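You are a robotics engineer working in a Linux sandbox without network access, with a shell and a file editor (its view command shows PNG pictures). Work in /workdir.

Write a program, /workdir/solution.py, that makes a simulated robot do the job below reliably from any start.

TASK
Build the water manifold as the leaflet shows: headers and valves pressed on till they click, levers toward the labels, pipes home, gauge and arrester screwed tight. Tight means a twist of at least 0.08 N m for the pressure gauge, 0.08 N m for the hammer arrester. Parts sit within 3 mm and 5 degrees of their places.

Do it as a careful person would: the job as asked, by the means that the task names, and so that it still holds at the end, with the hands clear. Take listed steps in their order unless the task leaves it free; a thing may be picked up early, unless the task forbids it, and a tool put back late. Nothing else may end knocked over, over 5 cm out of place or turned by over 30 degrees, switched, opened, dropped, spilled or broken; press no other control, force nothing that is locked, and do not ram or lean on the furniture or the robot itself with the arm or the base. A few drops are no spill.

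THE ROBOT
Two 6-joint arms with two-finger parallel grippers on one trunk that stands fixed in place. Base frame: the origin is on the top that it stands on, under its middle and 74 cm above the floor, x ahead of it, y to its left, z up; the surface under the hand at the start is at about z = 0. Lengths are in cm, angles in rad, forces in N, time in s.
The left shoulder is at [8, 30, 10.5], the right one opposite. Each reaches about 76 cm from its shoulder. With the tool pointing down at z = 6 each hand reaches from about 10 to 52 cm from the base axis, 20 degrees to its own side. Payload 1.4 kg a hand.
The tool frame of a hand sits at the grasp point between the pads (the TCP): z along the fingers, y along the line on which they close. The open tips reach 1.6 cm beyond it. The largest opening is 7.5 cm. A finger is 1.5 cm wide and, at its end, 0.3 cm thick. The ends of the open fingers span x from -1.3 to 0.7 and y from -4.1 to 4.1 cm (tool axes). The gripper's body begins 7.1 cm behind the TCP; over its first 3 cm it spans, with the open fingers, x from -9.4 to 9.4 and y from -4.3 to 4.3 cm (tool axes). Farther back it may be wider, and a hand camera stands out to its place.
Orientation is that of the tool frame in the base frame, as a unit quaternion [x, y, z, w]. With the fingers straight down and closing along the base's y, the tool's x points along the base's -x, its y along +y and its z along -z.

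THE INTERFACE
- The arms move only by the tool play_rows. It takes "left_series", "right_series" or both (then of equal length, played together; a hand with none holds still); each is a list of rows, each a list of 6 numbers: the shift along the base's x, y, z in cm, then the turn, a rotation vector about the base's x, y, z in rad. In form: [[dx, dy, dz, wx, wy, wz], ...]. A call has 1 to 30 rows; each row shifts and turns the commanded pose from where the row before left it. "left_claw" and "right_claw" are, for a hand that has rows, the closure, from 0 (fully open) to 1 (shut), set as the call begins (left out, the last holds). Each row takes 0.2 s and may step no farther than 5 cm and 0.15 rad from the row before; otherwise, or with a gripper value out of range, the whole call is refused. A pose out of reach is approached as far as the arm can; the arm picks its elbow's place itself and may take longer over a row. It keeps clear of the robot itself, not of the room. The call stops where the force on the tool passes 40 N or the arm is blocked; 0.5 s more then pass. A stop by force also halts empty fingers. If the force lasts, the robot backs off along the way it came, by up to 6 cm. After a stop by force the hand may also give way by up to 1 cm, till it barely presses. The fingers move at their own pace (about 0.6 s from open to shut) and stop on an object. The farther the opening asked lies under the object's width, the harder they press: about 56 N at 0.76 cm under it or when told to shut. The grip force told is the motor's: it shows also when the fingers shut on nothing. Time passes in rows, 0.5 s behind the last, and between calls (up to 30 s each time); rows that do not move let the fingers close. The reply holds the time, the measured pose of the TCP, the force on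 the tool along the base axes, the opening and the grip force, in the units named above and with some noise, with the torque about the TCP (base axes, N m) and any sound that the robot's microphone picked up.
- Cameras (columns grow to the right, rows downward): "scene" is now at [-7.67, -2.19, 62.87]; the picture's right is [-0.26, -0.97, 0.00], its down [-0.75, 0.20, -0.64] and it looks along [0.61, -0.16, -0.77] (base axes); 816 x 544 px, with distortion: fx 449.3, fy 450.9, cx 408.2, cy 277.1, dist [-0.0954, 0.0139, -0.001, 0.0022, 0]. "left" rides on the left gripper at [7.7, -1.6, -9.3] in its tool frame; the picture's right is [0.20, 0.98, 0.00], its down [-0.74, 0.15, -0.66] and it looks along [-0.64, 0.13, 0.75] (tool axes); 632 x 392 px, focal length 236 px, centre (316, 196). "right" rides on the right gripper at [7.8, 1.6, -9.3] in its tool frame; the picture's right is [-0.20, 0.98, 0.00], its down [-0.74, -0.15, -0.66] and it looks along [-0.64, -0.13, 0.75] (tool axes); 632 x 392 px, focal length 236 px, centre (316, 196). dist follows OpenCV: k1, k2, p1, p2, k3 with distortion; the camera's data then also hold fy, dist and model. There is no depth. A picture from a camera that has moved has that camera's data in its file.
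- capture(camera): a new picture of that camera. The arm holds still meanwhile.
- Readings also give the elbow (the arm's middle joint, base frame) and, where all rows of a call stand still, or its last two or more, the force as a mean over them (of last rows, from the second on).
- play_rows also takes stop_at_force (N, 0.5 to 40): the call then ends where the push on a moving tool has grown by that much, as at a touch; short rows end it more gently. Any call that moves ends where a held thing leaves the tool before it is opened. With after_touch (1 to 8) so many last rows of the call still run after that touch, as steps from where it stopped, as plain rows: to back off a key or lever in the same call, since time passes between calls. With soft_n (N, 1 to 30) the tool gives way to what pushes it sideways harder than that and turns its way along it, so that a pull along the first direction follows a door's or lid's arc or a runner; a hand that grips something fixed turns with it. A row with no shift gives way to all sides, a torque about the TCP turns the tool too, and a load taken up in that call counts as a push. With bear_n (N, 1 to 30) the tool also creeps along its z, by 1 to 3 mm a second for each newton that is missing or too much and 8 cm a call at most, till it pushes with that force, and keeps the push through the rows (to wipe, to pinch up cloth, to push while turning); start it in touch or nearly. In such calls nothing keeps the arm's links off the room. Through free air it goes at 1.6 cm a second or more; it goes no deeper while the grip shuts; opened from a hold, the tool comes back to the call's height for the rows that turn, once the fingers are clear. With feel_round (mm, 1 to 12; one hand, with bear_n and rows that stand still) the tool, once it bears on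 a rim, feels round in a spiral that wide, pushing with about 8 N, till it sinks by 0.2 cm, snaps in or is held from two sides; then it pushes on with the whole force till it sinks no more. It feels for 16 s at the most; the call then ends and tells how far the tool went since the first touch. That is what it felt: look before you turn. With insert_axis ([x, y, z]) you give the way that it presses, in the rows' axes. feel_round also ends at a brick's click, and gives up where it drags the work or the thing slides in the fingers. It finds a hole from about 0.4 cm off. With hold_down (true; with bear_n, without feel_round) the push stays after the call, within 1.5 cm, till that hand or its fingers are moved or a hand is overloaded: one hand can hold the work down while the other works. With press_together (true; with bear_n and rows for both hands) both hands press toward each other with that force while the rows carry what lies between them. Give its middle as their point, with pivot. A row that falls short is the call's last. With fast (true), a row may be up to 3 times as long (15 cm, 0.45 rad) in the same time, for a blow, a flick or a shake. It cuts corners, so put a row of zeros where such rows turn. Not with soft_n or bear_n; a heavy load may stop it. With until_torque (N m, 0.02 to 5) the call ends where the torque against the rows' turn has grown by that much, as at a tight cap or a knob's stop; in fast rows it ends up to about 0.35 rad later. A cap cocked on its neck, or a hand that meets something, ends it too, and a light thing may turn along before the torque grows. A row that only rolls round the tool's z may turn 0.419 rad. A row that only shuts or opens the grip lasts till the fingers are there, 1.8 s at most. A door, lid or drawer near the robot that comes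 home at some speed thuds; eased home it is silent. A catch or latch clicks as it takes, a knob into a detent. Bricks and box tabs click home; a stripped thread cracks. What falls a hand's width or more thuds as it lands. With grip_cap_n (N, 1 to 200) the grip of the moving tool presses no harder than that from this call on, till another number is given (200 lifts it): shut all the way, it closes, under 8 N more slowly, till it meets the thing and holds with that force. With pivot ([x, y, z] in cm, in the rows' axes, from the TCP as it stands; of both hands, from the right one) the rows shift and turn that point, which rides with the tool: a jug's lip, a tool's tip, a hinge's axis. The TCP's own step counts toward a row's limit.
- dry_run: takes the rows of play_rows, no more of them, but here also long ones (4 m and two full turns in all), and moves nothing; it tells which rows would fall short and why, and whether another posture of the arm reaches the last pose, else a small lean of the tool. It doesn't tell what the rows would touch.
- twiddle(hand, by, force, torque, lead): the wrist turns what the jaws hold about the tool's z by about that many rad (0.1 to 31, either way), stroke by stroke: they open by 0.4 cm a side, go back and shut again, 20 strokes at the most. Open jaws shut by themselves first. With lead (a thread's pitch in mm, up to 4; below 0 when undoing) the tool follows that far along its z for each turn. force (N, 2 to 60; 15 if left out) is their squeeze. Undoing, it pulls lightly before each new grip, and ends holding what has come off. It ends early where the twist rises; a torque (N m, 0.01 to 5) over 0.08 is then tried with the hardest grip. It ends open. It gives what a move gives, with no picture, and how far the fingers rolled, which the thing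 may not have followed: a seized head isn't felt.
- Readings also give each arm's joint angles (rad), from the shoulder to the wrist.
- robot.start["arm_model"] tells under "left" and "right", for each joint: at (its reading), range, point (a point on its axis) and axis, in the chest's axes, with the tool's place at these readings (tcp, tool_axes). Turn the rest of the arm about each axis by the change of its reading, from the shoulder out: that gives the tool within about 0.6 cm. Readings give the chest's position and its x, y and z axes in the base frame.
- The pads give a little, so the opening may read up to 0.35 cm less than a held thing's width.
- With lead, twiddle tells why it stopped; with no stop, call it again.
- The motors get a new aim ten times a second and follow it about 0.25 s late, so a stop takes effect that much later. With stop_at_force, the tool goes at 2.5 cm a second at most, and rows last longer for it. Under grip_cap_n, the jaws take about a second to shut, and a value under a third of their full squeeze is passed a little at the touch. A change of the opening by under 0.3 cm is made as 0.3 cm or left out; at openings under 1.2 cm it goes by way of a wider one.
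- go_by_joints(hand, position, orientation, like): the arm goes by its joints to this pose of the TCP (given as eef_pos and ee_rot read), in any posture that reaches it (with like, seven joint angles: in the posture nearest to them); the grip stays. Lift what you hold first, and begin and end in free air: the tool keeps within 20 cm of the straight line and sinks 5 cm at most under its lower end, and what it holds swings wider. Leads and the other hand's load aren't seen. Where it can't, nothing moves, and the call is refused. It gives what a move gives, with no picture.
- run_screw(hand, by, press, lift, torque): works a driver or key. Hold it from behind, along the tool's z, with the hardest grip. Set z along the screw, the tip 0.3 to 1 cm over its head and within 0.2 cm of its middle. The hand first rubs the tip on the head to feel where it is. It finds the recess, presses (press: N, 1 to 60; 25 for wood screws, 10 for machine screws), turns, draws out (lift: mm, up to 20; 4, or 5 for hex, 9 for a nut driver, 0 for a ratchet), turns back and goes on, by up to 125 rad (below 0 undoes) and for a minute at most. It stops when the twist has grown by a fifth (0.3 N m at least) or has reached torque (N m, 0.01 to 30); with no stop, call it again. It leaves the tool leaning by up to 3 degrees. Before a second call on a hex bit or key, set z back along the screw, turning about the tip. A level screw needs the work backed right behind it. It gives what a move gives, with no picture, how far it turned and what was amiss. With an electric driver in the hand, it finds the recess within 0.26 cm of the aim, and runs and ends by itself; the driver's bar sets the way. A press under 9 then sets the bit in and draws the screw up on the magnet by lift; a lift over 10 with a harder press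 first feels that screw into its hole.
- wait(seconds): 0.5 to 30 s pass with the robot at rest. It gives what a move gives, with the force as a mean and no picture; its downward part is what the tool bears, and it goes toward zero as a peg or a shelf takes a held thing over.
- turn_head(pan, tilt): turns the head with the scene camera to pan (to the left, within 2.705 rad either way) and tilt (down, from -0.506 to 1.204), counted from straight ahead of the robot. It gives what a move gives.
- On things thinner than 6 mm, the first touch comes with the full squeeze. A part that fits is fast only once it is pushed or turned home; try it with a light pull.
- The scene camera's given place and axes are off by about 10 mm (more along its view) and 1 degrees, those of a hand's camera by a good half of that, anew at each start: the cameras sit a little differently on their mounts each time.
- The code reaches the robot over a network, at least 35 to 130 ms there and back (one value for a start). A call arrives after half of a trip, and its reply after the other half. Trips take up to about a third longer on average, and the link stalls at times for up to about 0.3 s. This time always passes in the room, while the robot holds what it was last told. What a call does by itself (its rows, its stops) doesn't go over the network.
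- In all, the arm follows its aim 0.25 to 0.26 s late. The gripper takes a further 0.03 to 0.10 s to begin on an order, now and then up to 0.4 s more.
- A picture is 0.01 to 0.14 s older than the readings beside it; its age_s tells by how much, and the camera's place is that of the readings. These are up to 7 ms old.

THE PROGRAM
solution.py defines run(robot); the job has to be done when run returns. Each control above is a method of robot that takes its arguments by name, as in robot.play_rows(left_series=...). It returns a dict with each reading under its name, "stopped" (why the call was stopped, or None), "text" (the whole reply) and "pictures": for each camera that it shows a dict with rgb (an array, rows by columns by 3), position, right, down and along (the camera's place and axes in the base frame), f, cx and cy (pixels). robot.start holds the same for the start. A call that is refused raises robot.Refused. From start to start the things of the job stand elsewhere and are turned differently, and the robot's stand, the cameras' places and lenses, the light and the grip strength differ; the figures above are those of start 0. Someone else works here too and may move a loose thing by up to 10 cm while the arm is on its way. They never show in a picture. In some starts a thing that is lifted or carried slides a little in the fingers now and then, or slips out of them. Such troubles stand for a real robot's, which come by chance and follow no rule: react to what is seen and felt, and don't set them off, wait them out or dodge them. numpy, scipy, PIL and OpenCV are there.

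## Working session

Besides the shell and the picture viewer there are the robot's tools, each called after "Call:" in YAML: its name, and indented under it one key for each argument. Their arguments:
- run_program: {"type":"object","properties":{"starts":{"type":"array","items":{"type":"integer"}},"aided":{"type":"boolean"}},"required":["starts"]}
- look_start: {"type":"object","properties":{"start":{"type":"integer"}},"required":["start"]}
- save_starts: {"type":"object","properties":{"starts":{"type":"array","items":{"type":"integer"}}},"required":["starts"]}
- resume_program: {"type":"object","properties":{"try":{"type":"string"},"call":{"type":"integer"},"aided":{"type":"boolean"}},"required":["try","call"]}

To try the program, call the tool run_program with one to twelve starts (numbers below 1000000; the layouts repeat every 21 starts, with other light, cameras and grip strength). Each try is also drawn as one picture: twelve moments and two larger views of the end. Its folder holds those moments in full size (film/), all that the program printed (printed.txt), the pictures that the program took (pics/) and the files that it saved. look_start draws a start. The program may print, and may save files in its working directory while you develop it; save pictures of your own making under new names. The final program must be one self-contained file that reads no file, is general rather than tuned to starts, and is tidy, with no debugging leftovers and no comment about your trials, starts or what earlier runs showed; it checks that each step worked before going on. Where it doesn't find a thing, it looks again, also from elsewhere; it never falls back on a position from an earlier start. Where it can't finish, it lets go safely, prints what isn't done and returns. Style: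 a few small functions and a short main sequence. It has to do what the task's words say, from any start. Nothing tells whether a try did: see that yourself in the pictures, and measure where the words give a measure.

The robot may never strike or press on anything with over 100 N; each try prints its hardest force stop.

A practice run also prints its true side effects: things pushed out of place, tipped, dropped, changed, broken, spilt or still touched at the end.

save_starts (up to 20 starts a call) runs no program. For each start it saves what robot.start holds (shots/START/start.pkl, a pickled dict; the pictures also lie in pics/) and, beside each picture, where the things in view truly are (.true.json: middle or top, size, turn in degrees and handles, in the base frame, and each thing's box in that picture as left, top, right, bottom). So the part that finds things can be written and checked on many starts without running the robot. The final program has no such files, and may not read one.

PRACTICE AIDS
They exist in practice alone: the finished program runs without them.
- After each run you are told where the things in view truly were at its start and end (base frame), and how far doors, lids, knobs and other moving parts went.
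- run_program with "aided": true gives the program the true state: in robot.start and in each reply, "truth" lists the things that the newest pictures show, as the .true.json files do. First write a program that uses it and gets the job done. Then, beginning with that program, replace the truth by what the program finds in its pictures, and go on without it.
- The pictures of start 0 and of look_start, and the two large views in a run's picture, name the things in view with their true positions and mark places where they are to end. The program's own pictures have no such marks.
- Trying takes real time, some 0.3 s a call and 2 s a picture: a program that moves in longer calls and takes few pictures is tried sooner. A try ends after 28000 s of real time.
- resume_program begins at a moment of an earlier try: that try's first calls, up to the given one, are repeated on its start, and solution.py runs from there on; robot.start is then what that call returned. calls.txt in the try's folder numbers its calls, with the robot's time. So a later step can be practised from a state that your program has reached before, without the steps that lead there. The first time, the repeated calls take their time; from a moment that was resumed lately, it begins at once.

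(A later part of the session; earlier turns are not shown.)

```bash
cd /workdir; cat src/50_arm.py src/55_seats.py src/60_bench.py
```

```text
# ---------------------------------------------------------------- the arms

OPEN = 7.5
BAND = np.array([0.007, 0.019, 0.020, 0.023, 0.017, 0.013])  # how far friction lets each joint trail its aim
PARKED = {"left": np.array([-0.55, 0.0, 1.75, 1.35, np.pi / 2, 0]), "right": np.array([-1.65, 0.35, 1.4, 1.35, np.pi / 2, 0])}


class Setback(Exception):
    """A step didn't work out."""


class Arm:
    """One arm. Postures q are joint angles as they are read; poses are true ones, as far as they are known."""

    def __init__(self, robot, hand):
        self.robot, self.hand = robot, hand
        self.base, self.bias, self.sag = HERE, np.zeros(6), np.zeros(6)
        self.held = None  # a Part, with its pose in the tool's frame
        self.note(robot.start)
        self.told_mount = self.mount = inv(self.told) @ View(robot.start["pictures"][hand]).T
        self.relax()

    def note(self, reply):
        self.reply, self.width = reply, reply[self.hand + "_width"]
        self.told = pose(Rotation.from_quat(reply[self.hand + "_ee_rot"]).as_matrix(), reply[self.hand + "_eef_pos"])

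    @property
    def q(self):
        return inverse(self.hand, self.told)

    @property
    def pose(self):
        return self.pose_at(self.q)

    def pose_at(self, q):
        return self.base @ forward(self.hand, q + self.bias)

    def posture_for(self, T):
        return inverse(self.hand, inv(self.base) @ T) - self.bias

    def shape(self, q, first_link=0):
        """The arm in a posture as a scene: the hand, what it holds, and the links from first_link on."""
        T, joints = links(self.hand, q + self.bias)
        T, joints = self.base @ T, apply(self.base, [joints[0] - 7 * EZ, *joints])
        load = [(self.held.kind.body, T @ self.held.T)] if self.held else []
        bones = [(body, frame(a, b - a, np.cross(b - a, (1, 2, 0.1)))) for body, a, b in zip(LINKS, joints, joints[1:])]
        return [(hand_body(round(self.width, 1)), T), *load, *bones[first_link:]]

    def capture(self):
        """A picture from the hand's camera, placed in the tool's frame."""
        view = View(self.robot.capture(camera=self.hand)["pictures"][self.hand])
        self.told, view.T = view.T @ inv(self.told_mount), self.mount
        return view

    def relax(self):
        """Aims the arm at where it is, so that it presses on nothing."""
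        self.aim = forward(self.hand, np.clip(self.q + self.sag, Q_LOW + 0.01, Q_HIGH - 0.01))
        self.note(self.robot.go_by_joints(hand=self.hand, position=self.aim[:3, 3].tolist(),
                                          orientation=Rotation.from_matrix(self.aim[:3, :3]).as_quat().tolist()))

    def rows(self, rows, **options):
        self.note(self.robot.play_rows(**{self.hand + "_series": np.asarray(rows, float).tolist()}, **options))
        return self.reply["stopped"]

    def play(self, postures):
        """Aims at these postures one after the other."""
        rows = []
        for q in postures:
            T = forward(self.hand, np.clip(q + self.sag, Q_LOW + 0.01, Q_HIGH - 0.01))
            step, self.aim = step_between(self.aim, T), T
            count = 1 + int(max(norm(step[:3]) / 4.8, norm(step[3:]) / 0.145))
            rows += [step / count] * count
        for k in range(0, len(rows), 30):
            stopped = self.rows(rows[k:k + 30])
            if stopped:
                self.relax()
                raise Setback(stopped)

    def follow(self, route, pace=1.0):
        """Goes smoothly through the postures of a route, leading each joint by its friction."""
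        route = np.array([self.q, *route])
        if np.isnan(route).any():
            raise Setback("out of reach")
        lengths = np.r_[0, np.cumsum(abs(np.diff(route, axis=0) * (1.2, 1.2, 1, 0.8, 0.8, 0.7)).max(1) + 1e-6)]
        count = 3 + int(lengths[-1] / (0.075 * pace))
        at = lengths[-1] * (1 - np.cos(np.pi * np.arange(count + 1) / count)) / 2
        path = np.column_stack([np.interp(at, lengths, joint) for joint in route.T])
        way = np.diff(path, axis=0) / np.diff(at)[:, None] * min(lengths[-1], 0.2)
        self.play(path[1:] + 0.9 * BAND * np.tanh(way / 0.006))

    def slide(self, T, pace=0.6):
        """Goes to a pose along a straight line."""
        here = self.pose
        step = step_between(here, T)
        self.follow([self.posture_for(pose(rot(k * step[3:]) @ here[:3, :3], here[:3, 3] + k * step[:3]))
                     for k in (0.25, 0.5, 0.75, 1)], pace)

    def settle(self, T, free=True, shake=1.5, swings=7):
        """Gets to a near pose exactly: a dying tremble frees the joints from their friction."""
        start, goal = self.q, self.posture_for(T)
        if np.isnan(goal).any():
            raise Setback("out of reach")
        tremble = np.outer(np.linspace(shake, 0.8, swings) * (-1) ** np.arange(swings), 1.07 * BAND * (1, 1, -1, 1, 1, 1))
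        share = np.minimum(np.arange(1, 2 * swings + 1) / (1 if free else 1.4 * swings), 1)
        self.play([*(start + np.outer(share, goal - start) + np.repeat(tremble, 2, 0)), goal])
        if free:
            self.sag = np.clip(self.sag + 0.6 * (goal - self.q), -0.03, 0.03)

    def set_width(self, width, **options):
        self.rows([np.zeros(6)], **{self.hand + "_claw": float(np.clip(1 - width / OPEN, 0, 1))}, **options)


def calibrate(arm, sightings):
    """Fits the joints' offsets, the arm's stand and its camera's mount to pictures of the plate."""
    def errors(x):
        base, mount = shift(x[6:9]) @ turn(x[9:12], (30, -10, 0)), arm.finger_mount @ shift(x[12:15]) @ turn(x[15:])
        off = [s.weight @ step_between(s.plate, base @ forward(arm.hand, s.q + x[:6]) @ mount @ s.seen) for s in sightings]
        return np.concatenate([x / spread, *off]), base, mount

    spread = np.r_[[0.04] * 6, 1, 1, 0.3, 0.004, 0.004, 0.015, [0.08] * 3, [0.006] * 3]
    x = least_squares(lambda x: errors(x)[0], np.zeros(18), x_scale=spread, loss="soft_l1", f_scale=2).x
    arm.bias, (_, arm.base, arm.mount) = x[:6], errors(x)


# ---------------------------------------------------------------- the job, in the leaflet's order

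NUT_SEAT, VALVE_SEAT, PIPE_SEAT = 3.2, 3.35, 8.05
ENTRY = {"header": 2.72, "gauge": 1.15, "arrester": 1.15, "valve": 2.25, "pipe": 2.1}  # how far each goes in


def outlet(kind, row, number, height):
    return Part(kind, shift((row, FIRST_OUTLET - PITCH * number, height)))


SEATS = [outlet(HOT, HOT_ROW, 0, 0), outlet(COLD, COLD_ROW, 0, 0),
         Part(ARRESTER, shift((HOT_ROW, FIRST_OUTLET + stud_at(2), NUT_SEAT))),
         Part(GAUGE, shift((COLD_ROW, FIRST_OUTLET + stud_at(4), NUT_SEAT))),
         *(outlet(RED_VALVE, HOT_ROW, k, VALVE_SEAT) for k in range(2)),
         *(outlet(BLUE_VALVE, COLD_ROW, k, VALVE_SEAT) for k in range(4)),
         *(outlet(RED_PIPE, HOT_ROW, k, PIPE_SEAT) for k in range(2)),
         *(outlet(BLUE_PIPE, COLD_ROW, k, PIPE_SEAT) for k in range(3)), outlet(WHITE_PIPE, COLD_ROW, 3, PIPE_SEAT)]


# ---------------------------------------------------------------- the bench

KINDS = (COLD, HOT, GAUGE, ARRESTER, BLUE_VALVE, RED_VALVE, BLUE_PIPE, RED_PIPE, WHITE_PIPE)
TABLE = Body([(WOOD, box((0, 58), (-65, 45), (-3, 0)))])


class Bench:
    """The robot, and what is known of the things before it."""

    def __init__(self, robot):
        self.robot, self.arms = robot, [Arm(robot, hand) for hand in SIDE]
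        self.plate, self.built = None, PLATE.body
        self.mounted, self.loose, self.looked_from = [], [], []

    def fixed(self):
        return [(body, self.plate) for body in (*FIXTURES, PLATE.body)] + [(p.kind.body, self.plate @ p.T) for p in self.mounted]

    def add(self, part):
        """Notes a part as mounted; its pose is in the plate's frame. Plate and headers are the cameras' landmark."""
        self.mounted.append(part)
        self.built = joined([p for p in self.mounted if p.kind.family == "header"])

    def lacks(self, kind):
        return sum(p.kind is kind for p in self.mounted) < sum(seat.kind is kind for seat in SEATS)

    def before_landmark(self):
        return [(p.kind.body, self.plate @ p.T) for p in self.mounted if p.kind.family != "header"] + [
            (p.kind.body, p.T) for p in self.loose]

    def things(self, without=None):
        return self.fixed() + [(part.kind.body, part.T) for part in self.loose if part is not without]

    def obstacles(self, arm, without=None):
        """All that an arm may run into."""
        other = self.arms[arm is self.arms[0]]
        return self.things(without) + other.shape(other.q) + arm.shape(arm.q)[-4:-3]

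    def ground(self, pts):
        """The height of the table, board or plate under points."""
        x, y, _ = abs(apply(inv(self.plate), pts)).T
        return np.select([(x < 10) & (y < 18), (x < 17.5) & (y < 44)], [PLATE_TOP, BOARD_TOP], 0.0)

    def on_table(self, pts):
        x, y, _ = apply(inv(self.plate), pts).T
        return (x > -36) & (x < 36) & (abs(y) < 58)


def joined(parts):
    return Body(PLATE.body.solids + [(colour, apply(p.T, pts)) for p in parts for colour, pts in p.kind.body.solids])


def head_picture(bench):
    return View(bench.robot.capture(camera="scene")["pictures"]["scene"])


def find_plate(bench):
    """Finds the mounting plate, turning the head if need be. It lies level, which the picture is put right by."""
    for pan in (None, 0.0, -0.6, 0.6):
        if pan is not None:
            bench.robot.turn_head(pan=pan, tilt=0.9)
        view = head_picture(bench).balance([(TABLE, HERE)])
        arms = [piece for arm in bench.arms for piece in arm.shape(arm.q)]
        for part in find(view, [PLATE], arms, lambda p: 0 * p[:, 0] + PLATE_TOP - 0.4, lambda p: TABLE.gap(p) < 4, count=3)[:1]:
            seen = fit(view, PLATE.body, part.T, arms, (2, 2, 2, 0.03, 0.03, 0.1))
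            if seen.match > 0.6:
                eye = view.T[:3, 3]
                T = turn(np.cross(seen.T[:3, 2], EZ), eye) @ seen.T
                bench.plate = frame(np.r_[T[:2, 3], PLATE_TOP], EZ, T[:3, 0])
                return
    raise Setback("the mounting plate can't be found")


def head_view(bench):
    """A picture from the head, placed by the plate in it, and the arms that are in the way."""
    arms = [piece for arm in bench.arms for piece in arm.shape(arm.q)]
    view = head_picture(bench).balance(bench.fixed() + arms)
    seen = track(view, bench.built, bench.plate, arms + bench.before_landmark(), (1.5, 1.5, 1.5, 0.03, 0.03, 0.03))
    if seen.match > 0.45:
        view.T = bench.plate @ inv(seen.T) @ view.T
    return view, arms


def hand_view(bench, arm):
    """A picture from a hand, placed by the arm's pose, and the fingers and load that are in the way."""
    view = arm.capture()
    view.T = arm.pose @ arm.mount
    hand = [(finger_body(round(arm.width, 2)), arm.pose)] + arm.shape(arm.q, 4)[1:]
    return view.balance(bench.things() + hand), hand


def update(bench, view, hidden, region, lost=None):
    """Brings the list of loose parts up to date with a picture, within a region. Pipes are looked for in their rack
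    and where they were last seen, unless their kind is the lost one."""
    blockers = bench.fixed() + hidden
    racked = [Part(kind, bench.plate @ shift(hole)) for kind in KINDS if kind.family == "pipe" for hole in RACK_HOLES]
    hints = [part for part in bench.loose + racked if in_sight(view, part, blockers) > 0.3]
    kinds = [kind for kind in KINDS if bench.lacks(kind) and (kind.family != "pipe" or kind is lost)]
    found = find(view, kinds, blockers, bench.ground, bench.on_table, hints)
    found = [part for part in found if region(apply(part.T, core_points(part.kind)[0])).any()]
    for part in found:
        part.T = grounded(bench, view, part)
    bench.loose = found + [part for part in bench.loose if not any(overlap(part, new) for new in found)
                           and not (region(part.place[None])[0] and in_sight(view, part, blockers) > 0.7)]
    return found


def grounded(bench, view, part):
    """A part's pose, moved along the line of sight until it touches what it rests on."""
    corners, ray = apply(part.T, part.kind.body.verts), unit(part.place - view.T[:3, 3])
    height = (corners[:, 2] - bench.ground(corners + 0.15 * (part.place - corners))).min()
    return shift(ray * height / max(-ray[2], 0.5)) @ part.T if abs(height) < 0.7 else part.T


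def in_sight(view, part, blockers):
    """The share of a part that a picture should show."""
    pts = apply(part.T, core_points(part.kind)[0])
    uv = view.project(pts)
    return np.mean(view.inside(uv) & (view.cast(blockers, uv)[0] > apply(inv(view.T), pts)[:, 2] - 0.5))


# ---------------------------------------------------------------- getting about

def room(arm, q, obstacles, enough):
    return clearance(arm.shape(q, 3), obstacles, enough)


def raised(arm, q, height):
    """A posture like q with the hand higher up; it draws back and leans out where it has to."""
    T = arm.pose_at(q)
    inward = unit(np.r_[6, -30 * SIDE[arm.hand], T[2, 3]] - T[:3, 3])
    postures = arm.posture_for(np.array([shift(height * EZ + back * inward) @ T for back in range(0, 30, 2)]))
    postures = postures[postures[:, 2] > FORE_BEND + 0.4]
    return np.clip(postures[0], Q_LOW + 0.05, Q_HIGH - 0.05) if len(postures) else q


def shortfall(arm, route, obstacles, limit):
    """By how much a route comes closer to things than it should; near its ends it may come closer."""
    steps = [np.linspace(a, b, 2 + int(abs(b - a).max() / 0.06))[1:] for a, b in zip(route, route[1:])]
    postures, worst = np.vstack(steps), 0.0
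    ends = [(q, room(arm, q, obstacles, 2.5)) for q in (route[0], route[-1])]
    for q in postures[np.argsort(abs(np.arange(len(postures)) - len(postures) / 2))]:
        need = min(2.5, *(gap - 0.4 + 7 * abs(q - end).max() for end, gap in ends))
        worst = max(worst, need - room(arm, q, obstacles, need))
        if worst >= limit:
            break
    return worst


def travel(bench, arm, goal):
    """Takes an arm to a posture along the lowest route that is clear."""
    start, obstacles, best, least = arm.q, bench.obstacles(arm), None, 1.5
    for a, b in ((0, 0), (4, 4), (0, 7), (7, 0), (8, 8), (13, 5), (5, 13), (13, 13), (19, 19), (26, 26)):
        route = [start, raised(arm, start, a) if a else start, raised(arm, goal, b) if b else goal, goal]
        short = shortfall(arm, route, obstacles, least)
        if short < least:
            best, least = route, short
        if least < 0.01:
            break
    if best is None:
        raise Setback("no clear way for the %s arm" % arm.hand)
    arm.follow(best[1:])
    if abs(arm.q - goal).max() > 0.06:
        arm.relax()
        arm.follow([goal])


def park(bench, arm):
    if abs(arm.q - PARKED[arm.hand]).max() > 0.1:
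        travel(bench, arm, PARKED[arm.hand])


def viewpoints(arm, target, distance):
    """Postures in which a hand points at a target, with how far from upright its camera then looks at it."""
    leans = [np.zeros(3)] + [tilt * DEG * rot(k * 45 * DEG * EZ)[0] for tilt in (20, 40, 55) for k in range(8)]
    poses = np.array([pose(rot(lean) @ rot(k * 30 * DEG * EZ) @ DOWN, target) @ shift((1, 0, -distance))
                      for lean in leans for k in range(12)])
    postures, eyes = arm.posture_for(poses), (poses @ arm.mount)[:, :3, 3] - target
    ok = leeway(postures) > 0.1
    return postures[ok], np.arccos(eyes[ok, 2] / norm(eyes[ok], axis=1))


def learn_mount(bench, arm):
    """Finds how the hand's camera really sits, from the open fingers in its picture."""
    view, fingers = arm.capture(), Body(finger_body(round(arm.width, 2)).solids[:6])
    view.balance([(body, inv(arm.pose) @ T) for body, T in bench.fixed()] + [(fingers, HERE)])
    palm = [(Body(finger_body(round(arm.width, 2)).solids[6:]), HERE)]
    fits = [fit(view, fingers, HERE, palm, (1, 1, 1, 0.005, 0.005, 0.005), (16, 10, 6, 4, 3, 2, 2), start=shift(p))
            for p in ((0, 0, 0), (0.6, 0, -0.6), (-0.6, 0, 0.6), (0, 0, -1))]
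    best = max(fits, key=lambda f: f.match)
    arm.finger_mount = arm.mount = inv(best.T) @ arm.mount
    return best.match


def learn_arm(bench, arm, count=7):
    """Looks at the plate from several postures to learn where the hand really is."""
    targets = apply(bench.plate, [(-3, y - 5 * SIDE[arm.hand], 0) for y in (-5, 5)])
    postures = np.vstack([q[slant < 60 * DEG] for q, slant in (viewpoints(arm, p, 16) for p in targets)])
    postures = postures[(leeway(postures) > 0.2) & (abs(postures[:, 5]) < 1.6)]
    obstacles, sightings, tried = bench.obstacles(arm), [], []
    while len(sightings) < count:
        if len(tried) > 2 * count or not len(postures):
            raise Setback("the %s hand's camera can't make out the plate" % arm.hand)
        novelty = np.min([norm((postures - q) * (2, 2, 2, 1, 1, 0.5), axis=1) for q in tried], 0) if tried else 0
        k = np.argmax(novelty - 0.15 * norm(postures - arm.q, axis=1))
        goal, postures = postures[k], np.delete(postures, k, 0)
        if room(arm, goal, obstacles, 4.5) < 4.5:
            continue
        tried.append(goal)
        travel(bench, arm, goal)
        view, hand = hand_view(bench, arm)
        others = hand + bench.before_landmark()
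        rough = track(view, bench.built, bench.plate, others, (3, 3, 3, 0.1, 0.1, 0.1), 50 if len(sightings) < 3 else 20)
        seen = fit(view, bench.built, rough.T, others, (3, 3, 3, 0.1, 0.1, 0.1), pivot=bench.plate[:3, 3])
        if seen.match > 0.55 and seen.count > 100:
            doubt = np.linalg.inv(seen.info + 1e-3 * np.eye(6)) + np.diag([0.12] * 3 + [0.006] * 3) ** 2
            sightings.append(SimpleNamespace(q=arm.q, plate=bench.plate, seen=inv(view.T) @ seen.T,
                                             weight=np.linalg.inv(np.linalg.cholesky(doubt))))
            calibrate(arm, sightings)
```

```bash
cd /workdir; cat src/70_plan.py src/80_steps.py src/90_main.py dev/hooks.py dev/build.sh
```

```text
# ---------------------------------------------------------------- choosing grips

LIFT = 4.0
SCREWED = ("gauge", "arrester")
SPINS = np.array([turn(k * 30 * DEG * EZ) for k in range(12)])


def handles(kind):
    """Where a kind may be gripped: middle, bearing of the closing line in degrees, width, cost, and whether it
    can be fitted by that grip."""
    if kind.family == "header":
        outlets, middle = (4, -8.6) if kind is COLD else (2, -3.2)
        return [((0, y, 1.6), 0, 2.8, 0.15 * abs(y - middle), abs(y - middle) < 3.5)
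                for y in np.arange(0, 1 - PITCH * outlets, -PITCH / 2)] + [
            ((0, y, 4.6), 90, 1.56, 0.5 + 0.15 * abs(y - middle), False) for y in -PITCH * np.arange(outlets)]
    return {"gauge": [((0, 0, 3.5), 90, 5.0, 0, True), ((0, 0, 0.65), 90, 1.95, 0.6, False)],
            "arrester": [((0, 0, z), 90, 2.48, cost, z > 4) for z, cost in ((3.2, 0.4), (4.8, 0), (6.6, 0.1))],
            "pipe": [((0, 0, z), 90, 1.6, cost, z > 5) for z, cost in ((4, 0.2), (5.6, 0), (7.4, 0.1))],
            "valve": [((0, 0, 5.4), 90, 2.32, 0, True),
                      *(((-0.53, 0.01 * -bearing, z), bearing, 3.42, 0, False) for z in (3.6, 4.9) for bearing in (-10, 10)),
                      *(((0, 0, 5.4), bearing, 2.32, 0.5, False) for bearing in (60, 120)),
                      *(((0, 0, 1.4), bearing, 2.32, 0.8, False) for bearing in (0, 45, 90, 135))]}[kind.family]


@lru_cache(None)
def grips(kind):
    """All the ways to hold a kind: the tool's pose in the part's frame, the handle's middle and width, a cost."""
    found = []
    for (middle, bearing, width, cost, fits), flip, lean, depth in product(
            handles(kind), (1, -1), range(-180, 180, 10), (-0.4, 0.3, 0.8)):
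        y = flip * rot(bearing * DEG * EZ)[:, 0]
        z = rot(lean * DEG * y) @ -EZ
        T = frame(middle - depth * z, z, np.cross(y, z))
        fits = fits and abs(lean) <= (0 if kind.family in SCREWED else 45)
        if clearance([(hand_body(round(width + 0.5, 1)), T)], [(kind.body, HERE)], 0.1) >= 0.1:
            found.append(SimpleNamespace(T=T, middle=middle, width=width, fits=fits, cost=cost + 0.4 * (depth + 0.4)))
    return found


def same_poses(part):
    """The poses that a part can't be told apart in."""
    flips = [HERE, turn(np.pi * EX, part.kind.body.mid)] if part.kind.family == "pipe" else [HERE]
    return [part.T @ flip @ spin for flip in flips for spin in (SPINS if part.kind.round else [HERE])]


def resting_places(bench, part, count=10):
    """Poses, with their costs, in which a part may be put down for a new grip: on free and level spots."""
    spots = apply(bench.plate, [(x, y, 0) for x in (-22, -13.7, -7, 0, 7) for y in range(-42, 43, 6)])
    spots[:, 2] = bench.ground(spots)
    things = bench.things(part)[2:]
    free = np.min([body.gap(apply(inv(T), spots + EZ), 10) for body, T in things], 0)
    cost = 0.15 * np.maximum(8 - free, 0) + 0.01 * norm(spots - part.place, axis=1)
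    cost += 0.02 * norm(spots - apply(bench.plate, (-12, -4, 0)), axis=1) + 99 * (free < 3)
    rests = [(R, 0 if R is UPRIGHT else 0.5) for R in part.kind.rests if R is not ON_END]
    return [(shift(spots[k]) @ spin @ shift(-apply(R, part.kind.body.mid) * (1, 1, 0) - apply(R, part.kind.body.verts)[:, 2].min() * EZ) @ R,
             cost[k] + extra) for k in np.argsort(cost)[:count] for R, extra in rests for spin in SPINS]


def grip_costs(arm, kind, T, floor, least_leeway):
    """What each grip costs an arm on a part at T, going only by its reach and by a level floor."""
    tools = T @ grip_arrays(kind)[0]
    tilt, slope = np.arccos(np.clip(-tools[:, 2, 2], -1, 1)), abs(tools[:, 2, 1])
    ok = (tilt < 62 * DEG) & (slope < 0.6) & ((tools[:, 2] @ HAND_CORNERS).min(1) > floor - 0.05)
    spare = np.minimum(leeway(arm.posture_for(tools[ok])), leeway(arm.posture_for(shift(LIFT * EZ) @ tools[ok])) + 0.03)
    cost = np.full(len(tools), np.inf, np.float32)
    cost[ok] = np.where(spare > least_leeway, 5 * np.maximum(0.25 - spare, 0), np.inf)
    return cost + grip_arrays(kind)[1] / 2 + 0.6 * (tilt / (45 * DEG)) ** 2 + 3 * slope ** 2


@lru_cache(None)
def grip_arrays(kind):
    return np.array([g.T for g in grips(kind)]), np.array([g.cost for g in grips(kind)])


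HAND_CORNERS = np.c_[hand_body(3.5).verts, np.ones(len(hand_body(3.5).verts))][ConvexHull(hand_body(3.5).verts).vertices].T


def opening(bench, arm, part, T, grip):
    """How wide the fingers may be on their way down to a grip on a part at T, and the room that this leaves."""
    obstacles, best = bench.obstacles(arm, part), (None, 0.2)
    for width in (round(min(OPEN, grip.width + extra), 1) for extra in (2.0, 1.0)):
        hands = [(hand_body(width), shift(height * EZ) @ T @ grip.T) for height in (0, LIFT / 2, LIFT)]
        if clearance(hands[:1], obstacles[:2], 0.05) < 0.05 or clearance(hands, [(part.kind.body, T)], 0.15) < 0.15:
            continue
        gap = clearance(hands + arm.shape(arm.posture_for(T @ grip.T))[-2:], obstacles[2:], 1.0)
        gap = min(gap, (width - grip.width) / 2)
        if gap > best[1]:
            best = width, gap
        if gap >= 0.5:
            break
    return best


def rests_well(bench, part, T):
    """Whether a part put down at T would be on one level and clear of everything."""
    corners = apply(T, part.kind.body.verts)
    around = np.vstack([corners + 0.8 * way for way in (EX, -EX, EY, -EY)])
    return np.ptp(bench.ground(around)) == 0 and clearance([(part.kind.body, T)], bench.things(part)[2:], 1.5) >= 1.5


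def plan(bench, part, seat):
    """The first move of the best way to get a part to its seat, by as many as three grips; None if there is none."""
    kind, ways = part.kind, grips(part.kind)
    starts, ends = same_poses(part), same_poses(Part(kind, bench.plate @ seat.T))[:len(SPINS)]
    places = [(T, 0) for T in starts] + resting_places(bench, part) + [(T, 0) for T in ends]
    number = np.arange(len(places))
    is_start, is_end = number < len(starts), number >= len(places) - len(ends)
    floors = np.where(is_end, PLATE_TOP, [apply(T, kind.body.verts)[:, 2].min() for T, _ in places])
    cost = np.array([np.concatenate([grip_costs(arm, kind, T, floor, 0.07 if ours else 0.15) for arm in bench.arms]) + extra / 2
                     for (T, extra), floor, ours in zip(places, floors, is_start | is_end)], np.float32)
    cost[np.ix_(is_end, [not grip.fits for grip in ways] * 2)] = np.inf
    checked = {}
    for _ in range(600):
        moves = cheapest_moves(cost, is_start, is_end)
        if not moves:
            return None
        unchecked = [(p, g) for a, g, b in moves for p in (a, b) if (p, g) not in checked]
        if not unchecked:
            a, g, b = moves[0]
            return SimpleNamespace(arm=bench.arms[g // len(ways)], grip=ways[g % len(ways)], start=places[a][0], goal=places[b][0],
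                                   width=checked[a, g], release=checked[b, g], final=is_end[b], cost=cost[a, g], steps=len(moves))
        for p, g in unchecked:
            if not (is_start[p] or is_end[p] or rests_well(bench, part, places[p][0])):
                cost[p] = np.inf
                break
            checked[p, g], gap = opening(bench, bench.arms[g // len(ways)], part, places[p][0], ways[g % len(ways)])
            cost[p, g] += 0.8 * (1 - gap) if checked[p, g] else np.inf
    return None


def cheapest_moves(cost, is_start, is_end):
    """The cheapest chain of (place, grip, next place) from a start to an end; cost has a row for each place."""
    onward, tables = np.where(is_end, 0, np.inf).astype(np.float32), []
    for _ in range(3):
        by_grip = (cost[np.isfinite(onward)] + onward[np.isfinite(onward), None]).min(0)
        tables.append((onward, by_grip))
        from_place = (cost + by_grip).min(1) + 2
        onward = np.where(is_end, 0, np.where(is_start, np.inf, from_place)).astype(np.float32)
    place, moves = np.argmin(np.where(is_start, from_place, np.inf)), []
    while np.isfinite(from_place[is_start].min()) and not is_end[place]:
        onward, by_grip = tables.pop()
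        grip = np.argmin(cost[place] + by_grip)
        moves.append((place, grip, np.argmin(cost[:, grip] + onward)))
        place = moves[-1][2]
    return moves


# ---------------------------------------------------------------- looking for parts

def anywhere(pts):
    return np.ones(len(pts), bool)


def take_turn(bench, arm):
    park(bench, bench.arms[arm is bench.arms[0]])


def survey(bench, lost=None):
    for arm in bench.arms:
        park(bench, arm)
    update(bench, *head_view(bench), anywhere, lost)


def inspect(bench, spot, lost=None, distance=12):
    """Looks at a spot from close by, from a side that hasn't been tried lately."""
    arm = bench.arms[int(spot[1] < -3)]
    take_turn(bench, arm)
    if arm.width < OPEN - 0.3:
        arm.set_width(OPEN)
    postures, slant = viewpoints(arm, spot, distance)
    cost = slant + 0.2 * norm(postures - arm.q, axis=1)
    for q in bench.looked_from[-4:]:
        cost += np.maximum(0.8 - norm(postures - q, axis=1), 0)
    obstacles = bench.obstacles(arm)
    goal = next((q for q in postures[np.argsort(cost)] if room(arm, q, obstacles, 2.5) >= 2.5), None)
    if goal is None:
        raise Setback("no place to look from")
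    bench.looked_from.append(goal)
    travel(bench, arm, goal)
    for part in update(bench, *hand_view(bench, arm), lambda pts: norm((pts - spot)[:, :2], axis=1) < 14, lost):
        part.seen_close = norm((part.place - spot)[:2]) < 8 and part.match > 0.45


# ---------------------------------------------------------------- handling parts

def pick(bench, part, move):
    arm, grip, body = move.arm, move.grip, part.kind.body
    take_turn(bench, arm)
    arm.set_width(move.width)
    travel(bench, arm, arm.posture_for(shift(LIFT * EZ) @ move.start @ grip.T))
    view, hand = hand_view(bench, arm)
    seen = track(view, body, move.start, bench.things(part) + hand, (0.5, 0.5, 0.05, 0.03, 0.03, 0.1))
    moved = step_between(move.start @ shift(grip.middle), seen.T @ shift(grip.middle))
    if seen.match < 0.45 or norm(moved[:3]) > 1.2 or norm(moved[3:]) > 0.25:
        part.seen_close = False
        raise Setback("the %s isn't where it was" % part.kind.name)
    part.T, part.seen_close = seen.T, False
    arm.follow([arm.posture_for(shift(height * EZ) @ part.T @ grip.T) for height in (LIFT * 0.7, LIFT * 0.35, 0.3)], 0.6)
    arm.settle(part.T @ grip.T, False, 1.2, 4)
    arm.set_width(0)
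    if abs(arm.width - grip.width + 0.1) > 0.5:
        let_go(bench, arm, move.width)
        raise Setback("the fingers missed the %s" % part.kind.name)
    off = step_between(HERE, inv(arm.pose) @ part.T @ grip.T)
    bench.loose.remove(part)
    arm.held = Part(part.kind, shift(off[:3] * (1, 0, 1)) @ turn(off[4] * EY) @ inv(grip.T))
    arm.slide(shift(LIFT * EZ) @ arm.pose)


def look_at_load(bench, arm, view, hand):
    """Sees how the part sits in the fingers now."""
    held, camera = arm.held, view.T
    view.T = arm.mount
    seen = track(view, held.kind.body, held.T, [(hand[0][0], HERE)], (0.1, 0.03, 0.1, 0.02, 0.03, 0.03))
    view.T = camera
    if arm.width < 0.8 or seen.match < 0.3:
        raise Setback("the %s has slipped" % held.kind.name)
    held.T = seen.T


def let_go(bench, arm, width):
    arm.set_width(width)
    arm.held = None
    above = np.clip(arm.posture_for(shift(LIFT * EZ) @ arm.pose), Q_LOW, Q_HIGH)
    arm.follow([arm.posture_for(shift(k * LIFT * EZ) @ arm.pose) for k in (0.3, 0.6)] + [above], 0.6)


def put_down(bench, arm, move):
    travel(bench, arm, arm.posture_for(shift(LIFT * EZ) @ move.goal @ move.grip.T))
    look_at_load(bench, arm, *hand_view(bench, arm))
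    tool = move.goal @ inv(arm.held.T)
    arm.slide(shift(0.8 * EZ) @ tool)
    arm.settle(shift(-0.3 * EZ) @ tool, False, 1.2, 5)
    bench.loose.append(Part(arm.held.kind, move.goal, seen_close=True))
    let_go(bench, arm, move.release)


def seat_as_seen(bench, arm, seat):
    """The tool's pose that would seat the held part, going by one picture of both."""
    view, hand = hand_view(bench, arm)
    look_at_load(bench, arm, view, hand)
    seen = track(view, bench.built, bench.plate, hand + bench.before_landmark(), (0.3, 0.3, 0.3, 0.01, 0.01, 0.01), 12)
    if seen.match < 0.4:
        raise Setback("the plate can't be made out")
    return seen.T @ inv(bench.plate) @ seat @ inv(arm.held.T)


def line_up(bench, arm, seat):
    """Brings the held part to just above its seat; returns the tool's pose for the seated part."""
    gate = shift((ENTRY[arm.held.kind.family] + 0.7) * EZ)
    for _ in range(4):
        tool = seat_as_seen(bench, arm, seat)
        off = step_between(gate @ tool @ arm.held.T, arm.pose @ arm.held.T)
        if norm(off[:2]) < 0.15 and abs(off[2]) < 0.4 and norm(off[3:]) < 1.5 * DEG:
            break
        arm.settle(gate @ tool, True, 1.3, 5)
    return tool


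def height_over(arm, tool):
    return (arm.pose @ arm.held.T - tool @ arm.held.T)[2, 3]


def press_home(bench, arm, tool):
    for _ in range(9):
        arm.rows([(0, 0, -0.5, 0, 0, 0)] * 2)
        LOG("  press", "h", height_over(arm, tool), err(tool, arm.pose), arm.reply[arm.hand + "_force"], arm.width)
        if arm.reply["stopped"] or "click" in arm.reply["text"] or arm.reply[arm.hand + "_force"][2] > 33:
            break
    hand_view(bench, arm)
    arm.relax()


def screw_home(bench, arm, tool):
    for _ in range(3):
        arm.note(bench.robot.twiddle(hand=arm.hand, by=12, force=15, torque=0.2, lead=1.5))
        LOG("  twiddle", "h", height_over(arm, tool), err(tool, arm.pose), arm.reply[arm.hand + "_force"], arm.width, arm.reply["stopped"])
        hand_view(bench, arm)
    arm.relax()


def fit_on(bench, arm, move, seat):
    travel(bench, arm, arm.posture_for(shift(LIFT * EZ) @ move.goal @ move.grip.T))
    tool = line_up(bench, arm, move.goal)
    arm.settle(shift(-0.3 * EZ) @ tool, False, 1.2, 7)
    LOG("  down", "h", height_over(arm, tool), err(tool, arm.pose), arm.reply[arm.hand + "_force"])
    hand_view(bench, arm)
    (screw_home if seat.kind.family in SCREWED else press_home)(bench, arm, tool)
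    bench.add(seat)
    let_go(bench, arm, move.release)
    hand_view(bench, arm)


# ---------------------------------------------------------------- the job

def advance(bench, seat):
    """Does the next thing toward filling a seat."""
    for part in sorted((p for p in bench.loose if p.kind is seat.kind), key=lambda p: (not p.seen_close, -p.T[2, 2] ** 2)):
        if not part.seen_close:
            return inspect(bench, part.place)
        move = plan(bench, part, seat)
        if move:
            pick(bench, part, move)
            return fit_on(bench, move.arm, move, seat) if move.final else put_down(bench, move.arm, move)
    raise Setback("no %s can be gripped" % seat.kind.name)


def run(robot):
    bench = Bench(robot)
    find_plate(bench)
    update(bench, *head_view(bench), anywhere)
    for arm in bench.arms:
        learn_mount(bench, arm)
    survey(bench)
    for arm in bench.arms:
        take_turn(bench, arm)
        learn_arm(bench, arm)
    for seat in SEATS:
        for _ in range(8):
            try:
                advance(bench, seat)
            except Setback as trouble:
                print(trouble)
                LOG("SETBACK", trouble)
                if any(arm.held for arm in bench.arms):
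                    return
            if seat in bench.mounted:
                break
# ---- dev hooks
import pickle as _pk, time as _tm, os as _os, traceback as _tb
np.set_printoptions(precision=2, suppress=True, linewidth=200)
_log = open('log.txt', 'w'); _S = SimpleNamespace(t=0, n=0, pic=0, truth=None, bench=None, views=[], calls=0)
def LOG(*a):
    print('%6.1f c%d p%d' % (_S.t, _S.calls, _S.pic), *[('%.2f' % x if isinstance(x, (float, np.floating)) else x) for x in a], file=_log, flush=True)
def err(A, B):
    e = step_between(A, B); return '[%s|%s]' % (' '.join('%.2f' % x for x in e[:3]), ' '.join('%.1f' % x for x in e[3:] / DEG))
class Spy:
    def __init__(s, r): s.r = r; s.start = r.start; s.Refused = r.Refused
    def __getattr__(s, name):
        f = getattr(s.r, name)
        def g(**kw):
            out = f(**kw); _S.t = out.get('time', _S.t); _S.calls += 1
            if name == 'capture': _S.pic += 1; _S.truth = out.get('truth')
            extra = [l for l in out['text'].split('\n') if l and not l.startswith(('left_', 'right_', 'chest', 'head', 'time', 'left joints', 'right joints', 'truth'))]
            if extra and name != 'capture': LOG('   say', name, ' / '.join(extra)[:300])
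            return out
        return g
def wrap(name, after, owner=None):
    f = getattr(owner, name) if owner else globals()[name]
    def g(*a, **k):
        t0 = _tm.process_time(); out = f(*a, **k); after(out, _tm.process_time() - t0, *a, **k); return out
    if owner: setattr(owner, name, g)
    else: globals()[name] = g
def keep(tag, view, **kw):
    d = dict(tag=tag, rgb=np.uint8(view.rgb), focal=view.focal, centre=view.centre, T=view.T, truth=_S.truth, t=_S.t, **kw); b = _S.bench
    if b: d.update(plate=b.plate, mounted=[(p.kind.name, p.T) for p in b.mounted], loose=[(p.kind.name, p.T) for p in b.loose], arms=[dict(q=a.q, pose=a.pose, width=a.width, base=a.base, bias=a.bias, mount=a.mount, held=a.held and (a.held.kind.name, a.held.T)) for a in b.arms])
    _pk.dump(d, open('view%03d.pkl' % _S.pic, 'wb'))
wrap('__init__', lambda o, dt, s, r: setattr(_S, 'bench', s), Bench)
wrap('hand_view', lambda o, dt, b, arm: keep(arm.hand, o[0]))
wrap('head_view', lambda o, dt, b: keep('scene', o[0]))
wrap('track', lambda o, dt, v, body, T, *a, **k: LOG('   track', len(body.solids), 'm', o.match, 'n', o.count, err(T, o.T), 'cpu', dt))
wrap('learn_mount', lambda o, dt, b, arm: LOG('mount', arm.hand, o, err(arm.told_mount, arm.mount)))
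wrap('calibrate', lambda o, dt, arm, s: LOG('calib', arm.hand, len(s), arm.bias / DEG, err(HERE, arm.base), err(arm.finger_mount, arm.mount), 'cpu', dt))
wrap('travel', lambda o, dt, b, arm, q: LOG(' travel', arm.hand, arm.pose[:3, 3], 'miss', err(arm.pose_at(q), arm.pose), 'cpu', dt))
wrap('settle', lambda o, dt, arm, T, *a, **k: LOG(' settle', arm.hand, 'miss', err(T, arm.pose), 'F', arm.reply[arm.hand + '_force']), Arm)
wrap('update', lambda o, dt, *a, **k: LOG('update', 'cpu', dt, '; '.join('%s %s %.2f' % (p.kind.name[:9], p.place.round(1), p.match) for p in o)))
def _desc(m):
    if not m: return 'NONE'
    T = m.start @ m.grip.T; G = m.goal @ m.grip.T
    return '%s steps %d h%s w%.1f/%.1f tilt %.0f->%.0f to %s up%.0f cost %.1f' % (m.arm.hand, m.steps, np.round(m.grip.middle, 1), m.width, m.release, angle(T[:3, 2], -EZ) / DEG, angle(G[:3, 2], -EZ) / DEG, m.goal[:3, 3].round(0), m.goal[2, 2], m.cost)
wrap('plan', lambda o, dt, b, part, seat, *a: LOG('PLAN', part.kind.name, part.place, _desc(o), 'cpu', dt))
wrap('set_width', lambda o, dt, arm, w, **k: LOG(' width', w, '->', arm.width, 'grip', arm.reply[arm.hand + '_finger_force']), Arm)
def _true_of(kind, near):
    W = _S.bench.plate @ inv(shift((36.3, -10, PLATE_TOP)))
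    c = [(norm(apply(W, t['centre']) - near), apply(W, t['centre']), t) for t in _S.truth or [] if t['name'] == kind.name]
    return min(c, key=lambda x: x[0]) if c else None
def _held(o, dt, b, arm, *a):
    p = apply(arm.pose @ arm.held.T, arm.held.kind.body.mid); t = _true_of(arm.held.kind, p)
    if t: LOG('   held est-true', p - t[1], 'true', t[2]['centre'], 'yaw', t[2]['yaw'], 'tilt', t[2]['tilt'])
wrap('look_at_load', _held)
def _left(o, dt, b, arm, move, seat):
    p = apply(b.plate @ seat.T, seat.kind.body.mid); t = _true_of(seat.kind, p)
    if t: LOG('DONE', seat.kind.name, 'true-seat', t[1] - p, 'true', t[2]['centre'], 'yaw', t[2]['yaw'], 'tilt', t[2]['tilt'], t[2]['foot_top_z'])
wrap('fit_on', _left)
_run = run
def run(robot):
    try: _run(Spy(robot))
    except Exception: LOG(_tb.format_exc()); print(_tb.format_exc()[-600:])
    LOG('cpu total', _tm.process_time())
#!/bin/bash
# usage: build.sh [extra dev files...]; with no arguments builds the clean solution
cd /workdir; cat src/*.py "$@" > solution.py; python3 -m py_compile solution.py && wc -l solution.py
```

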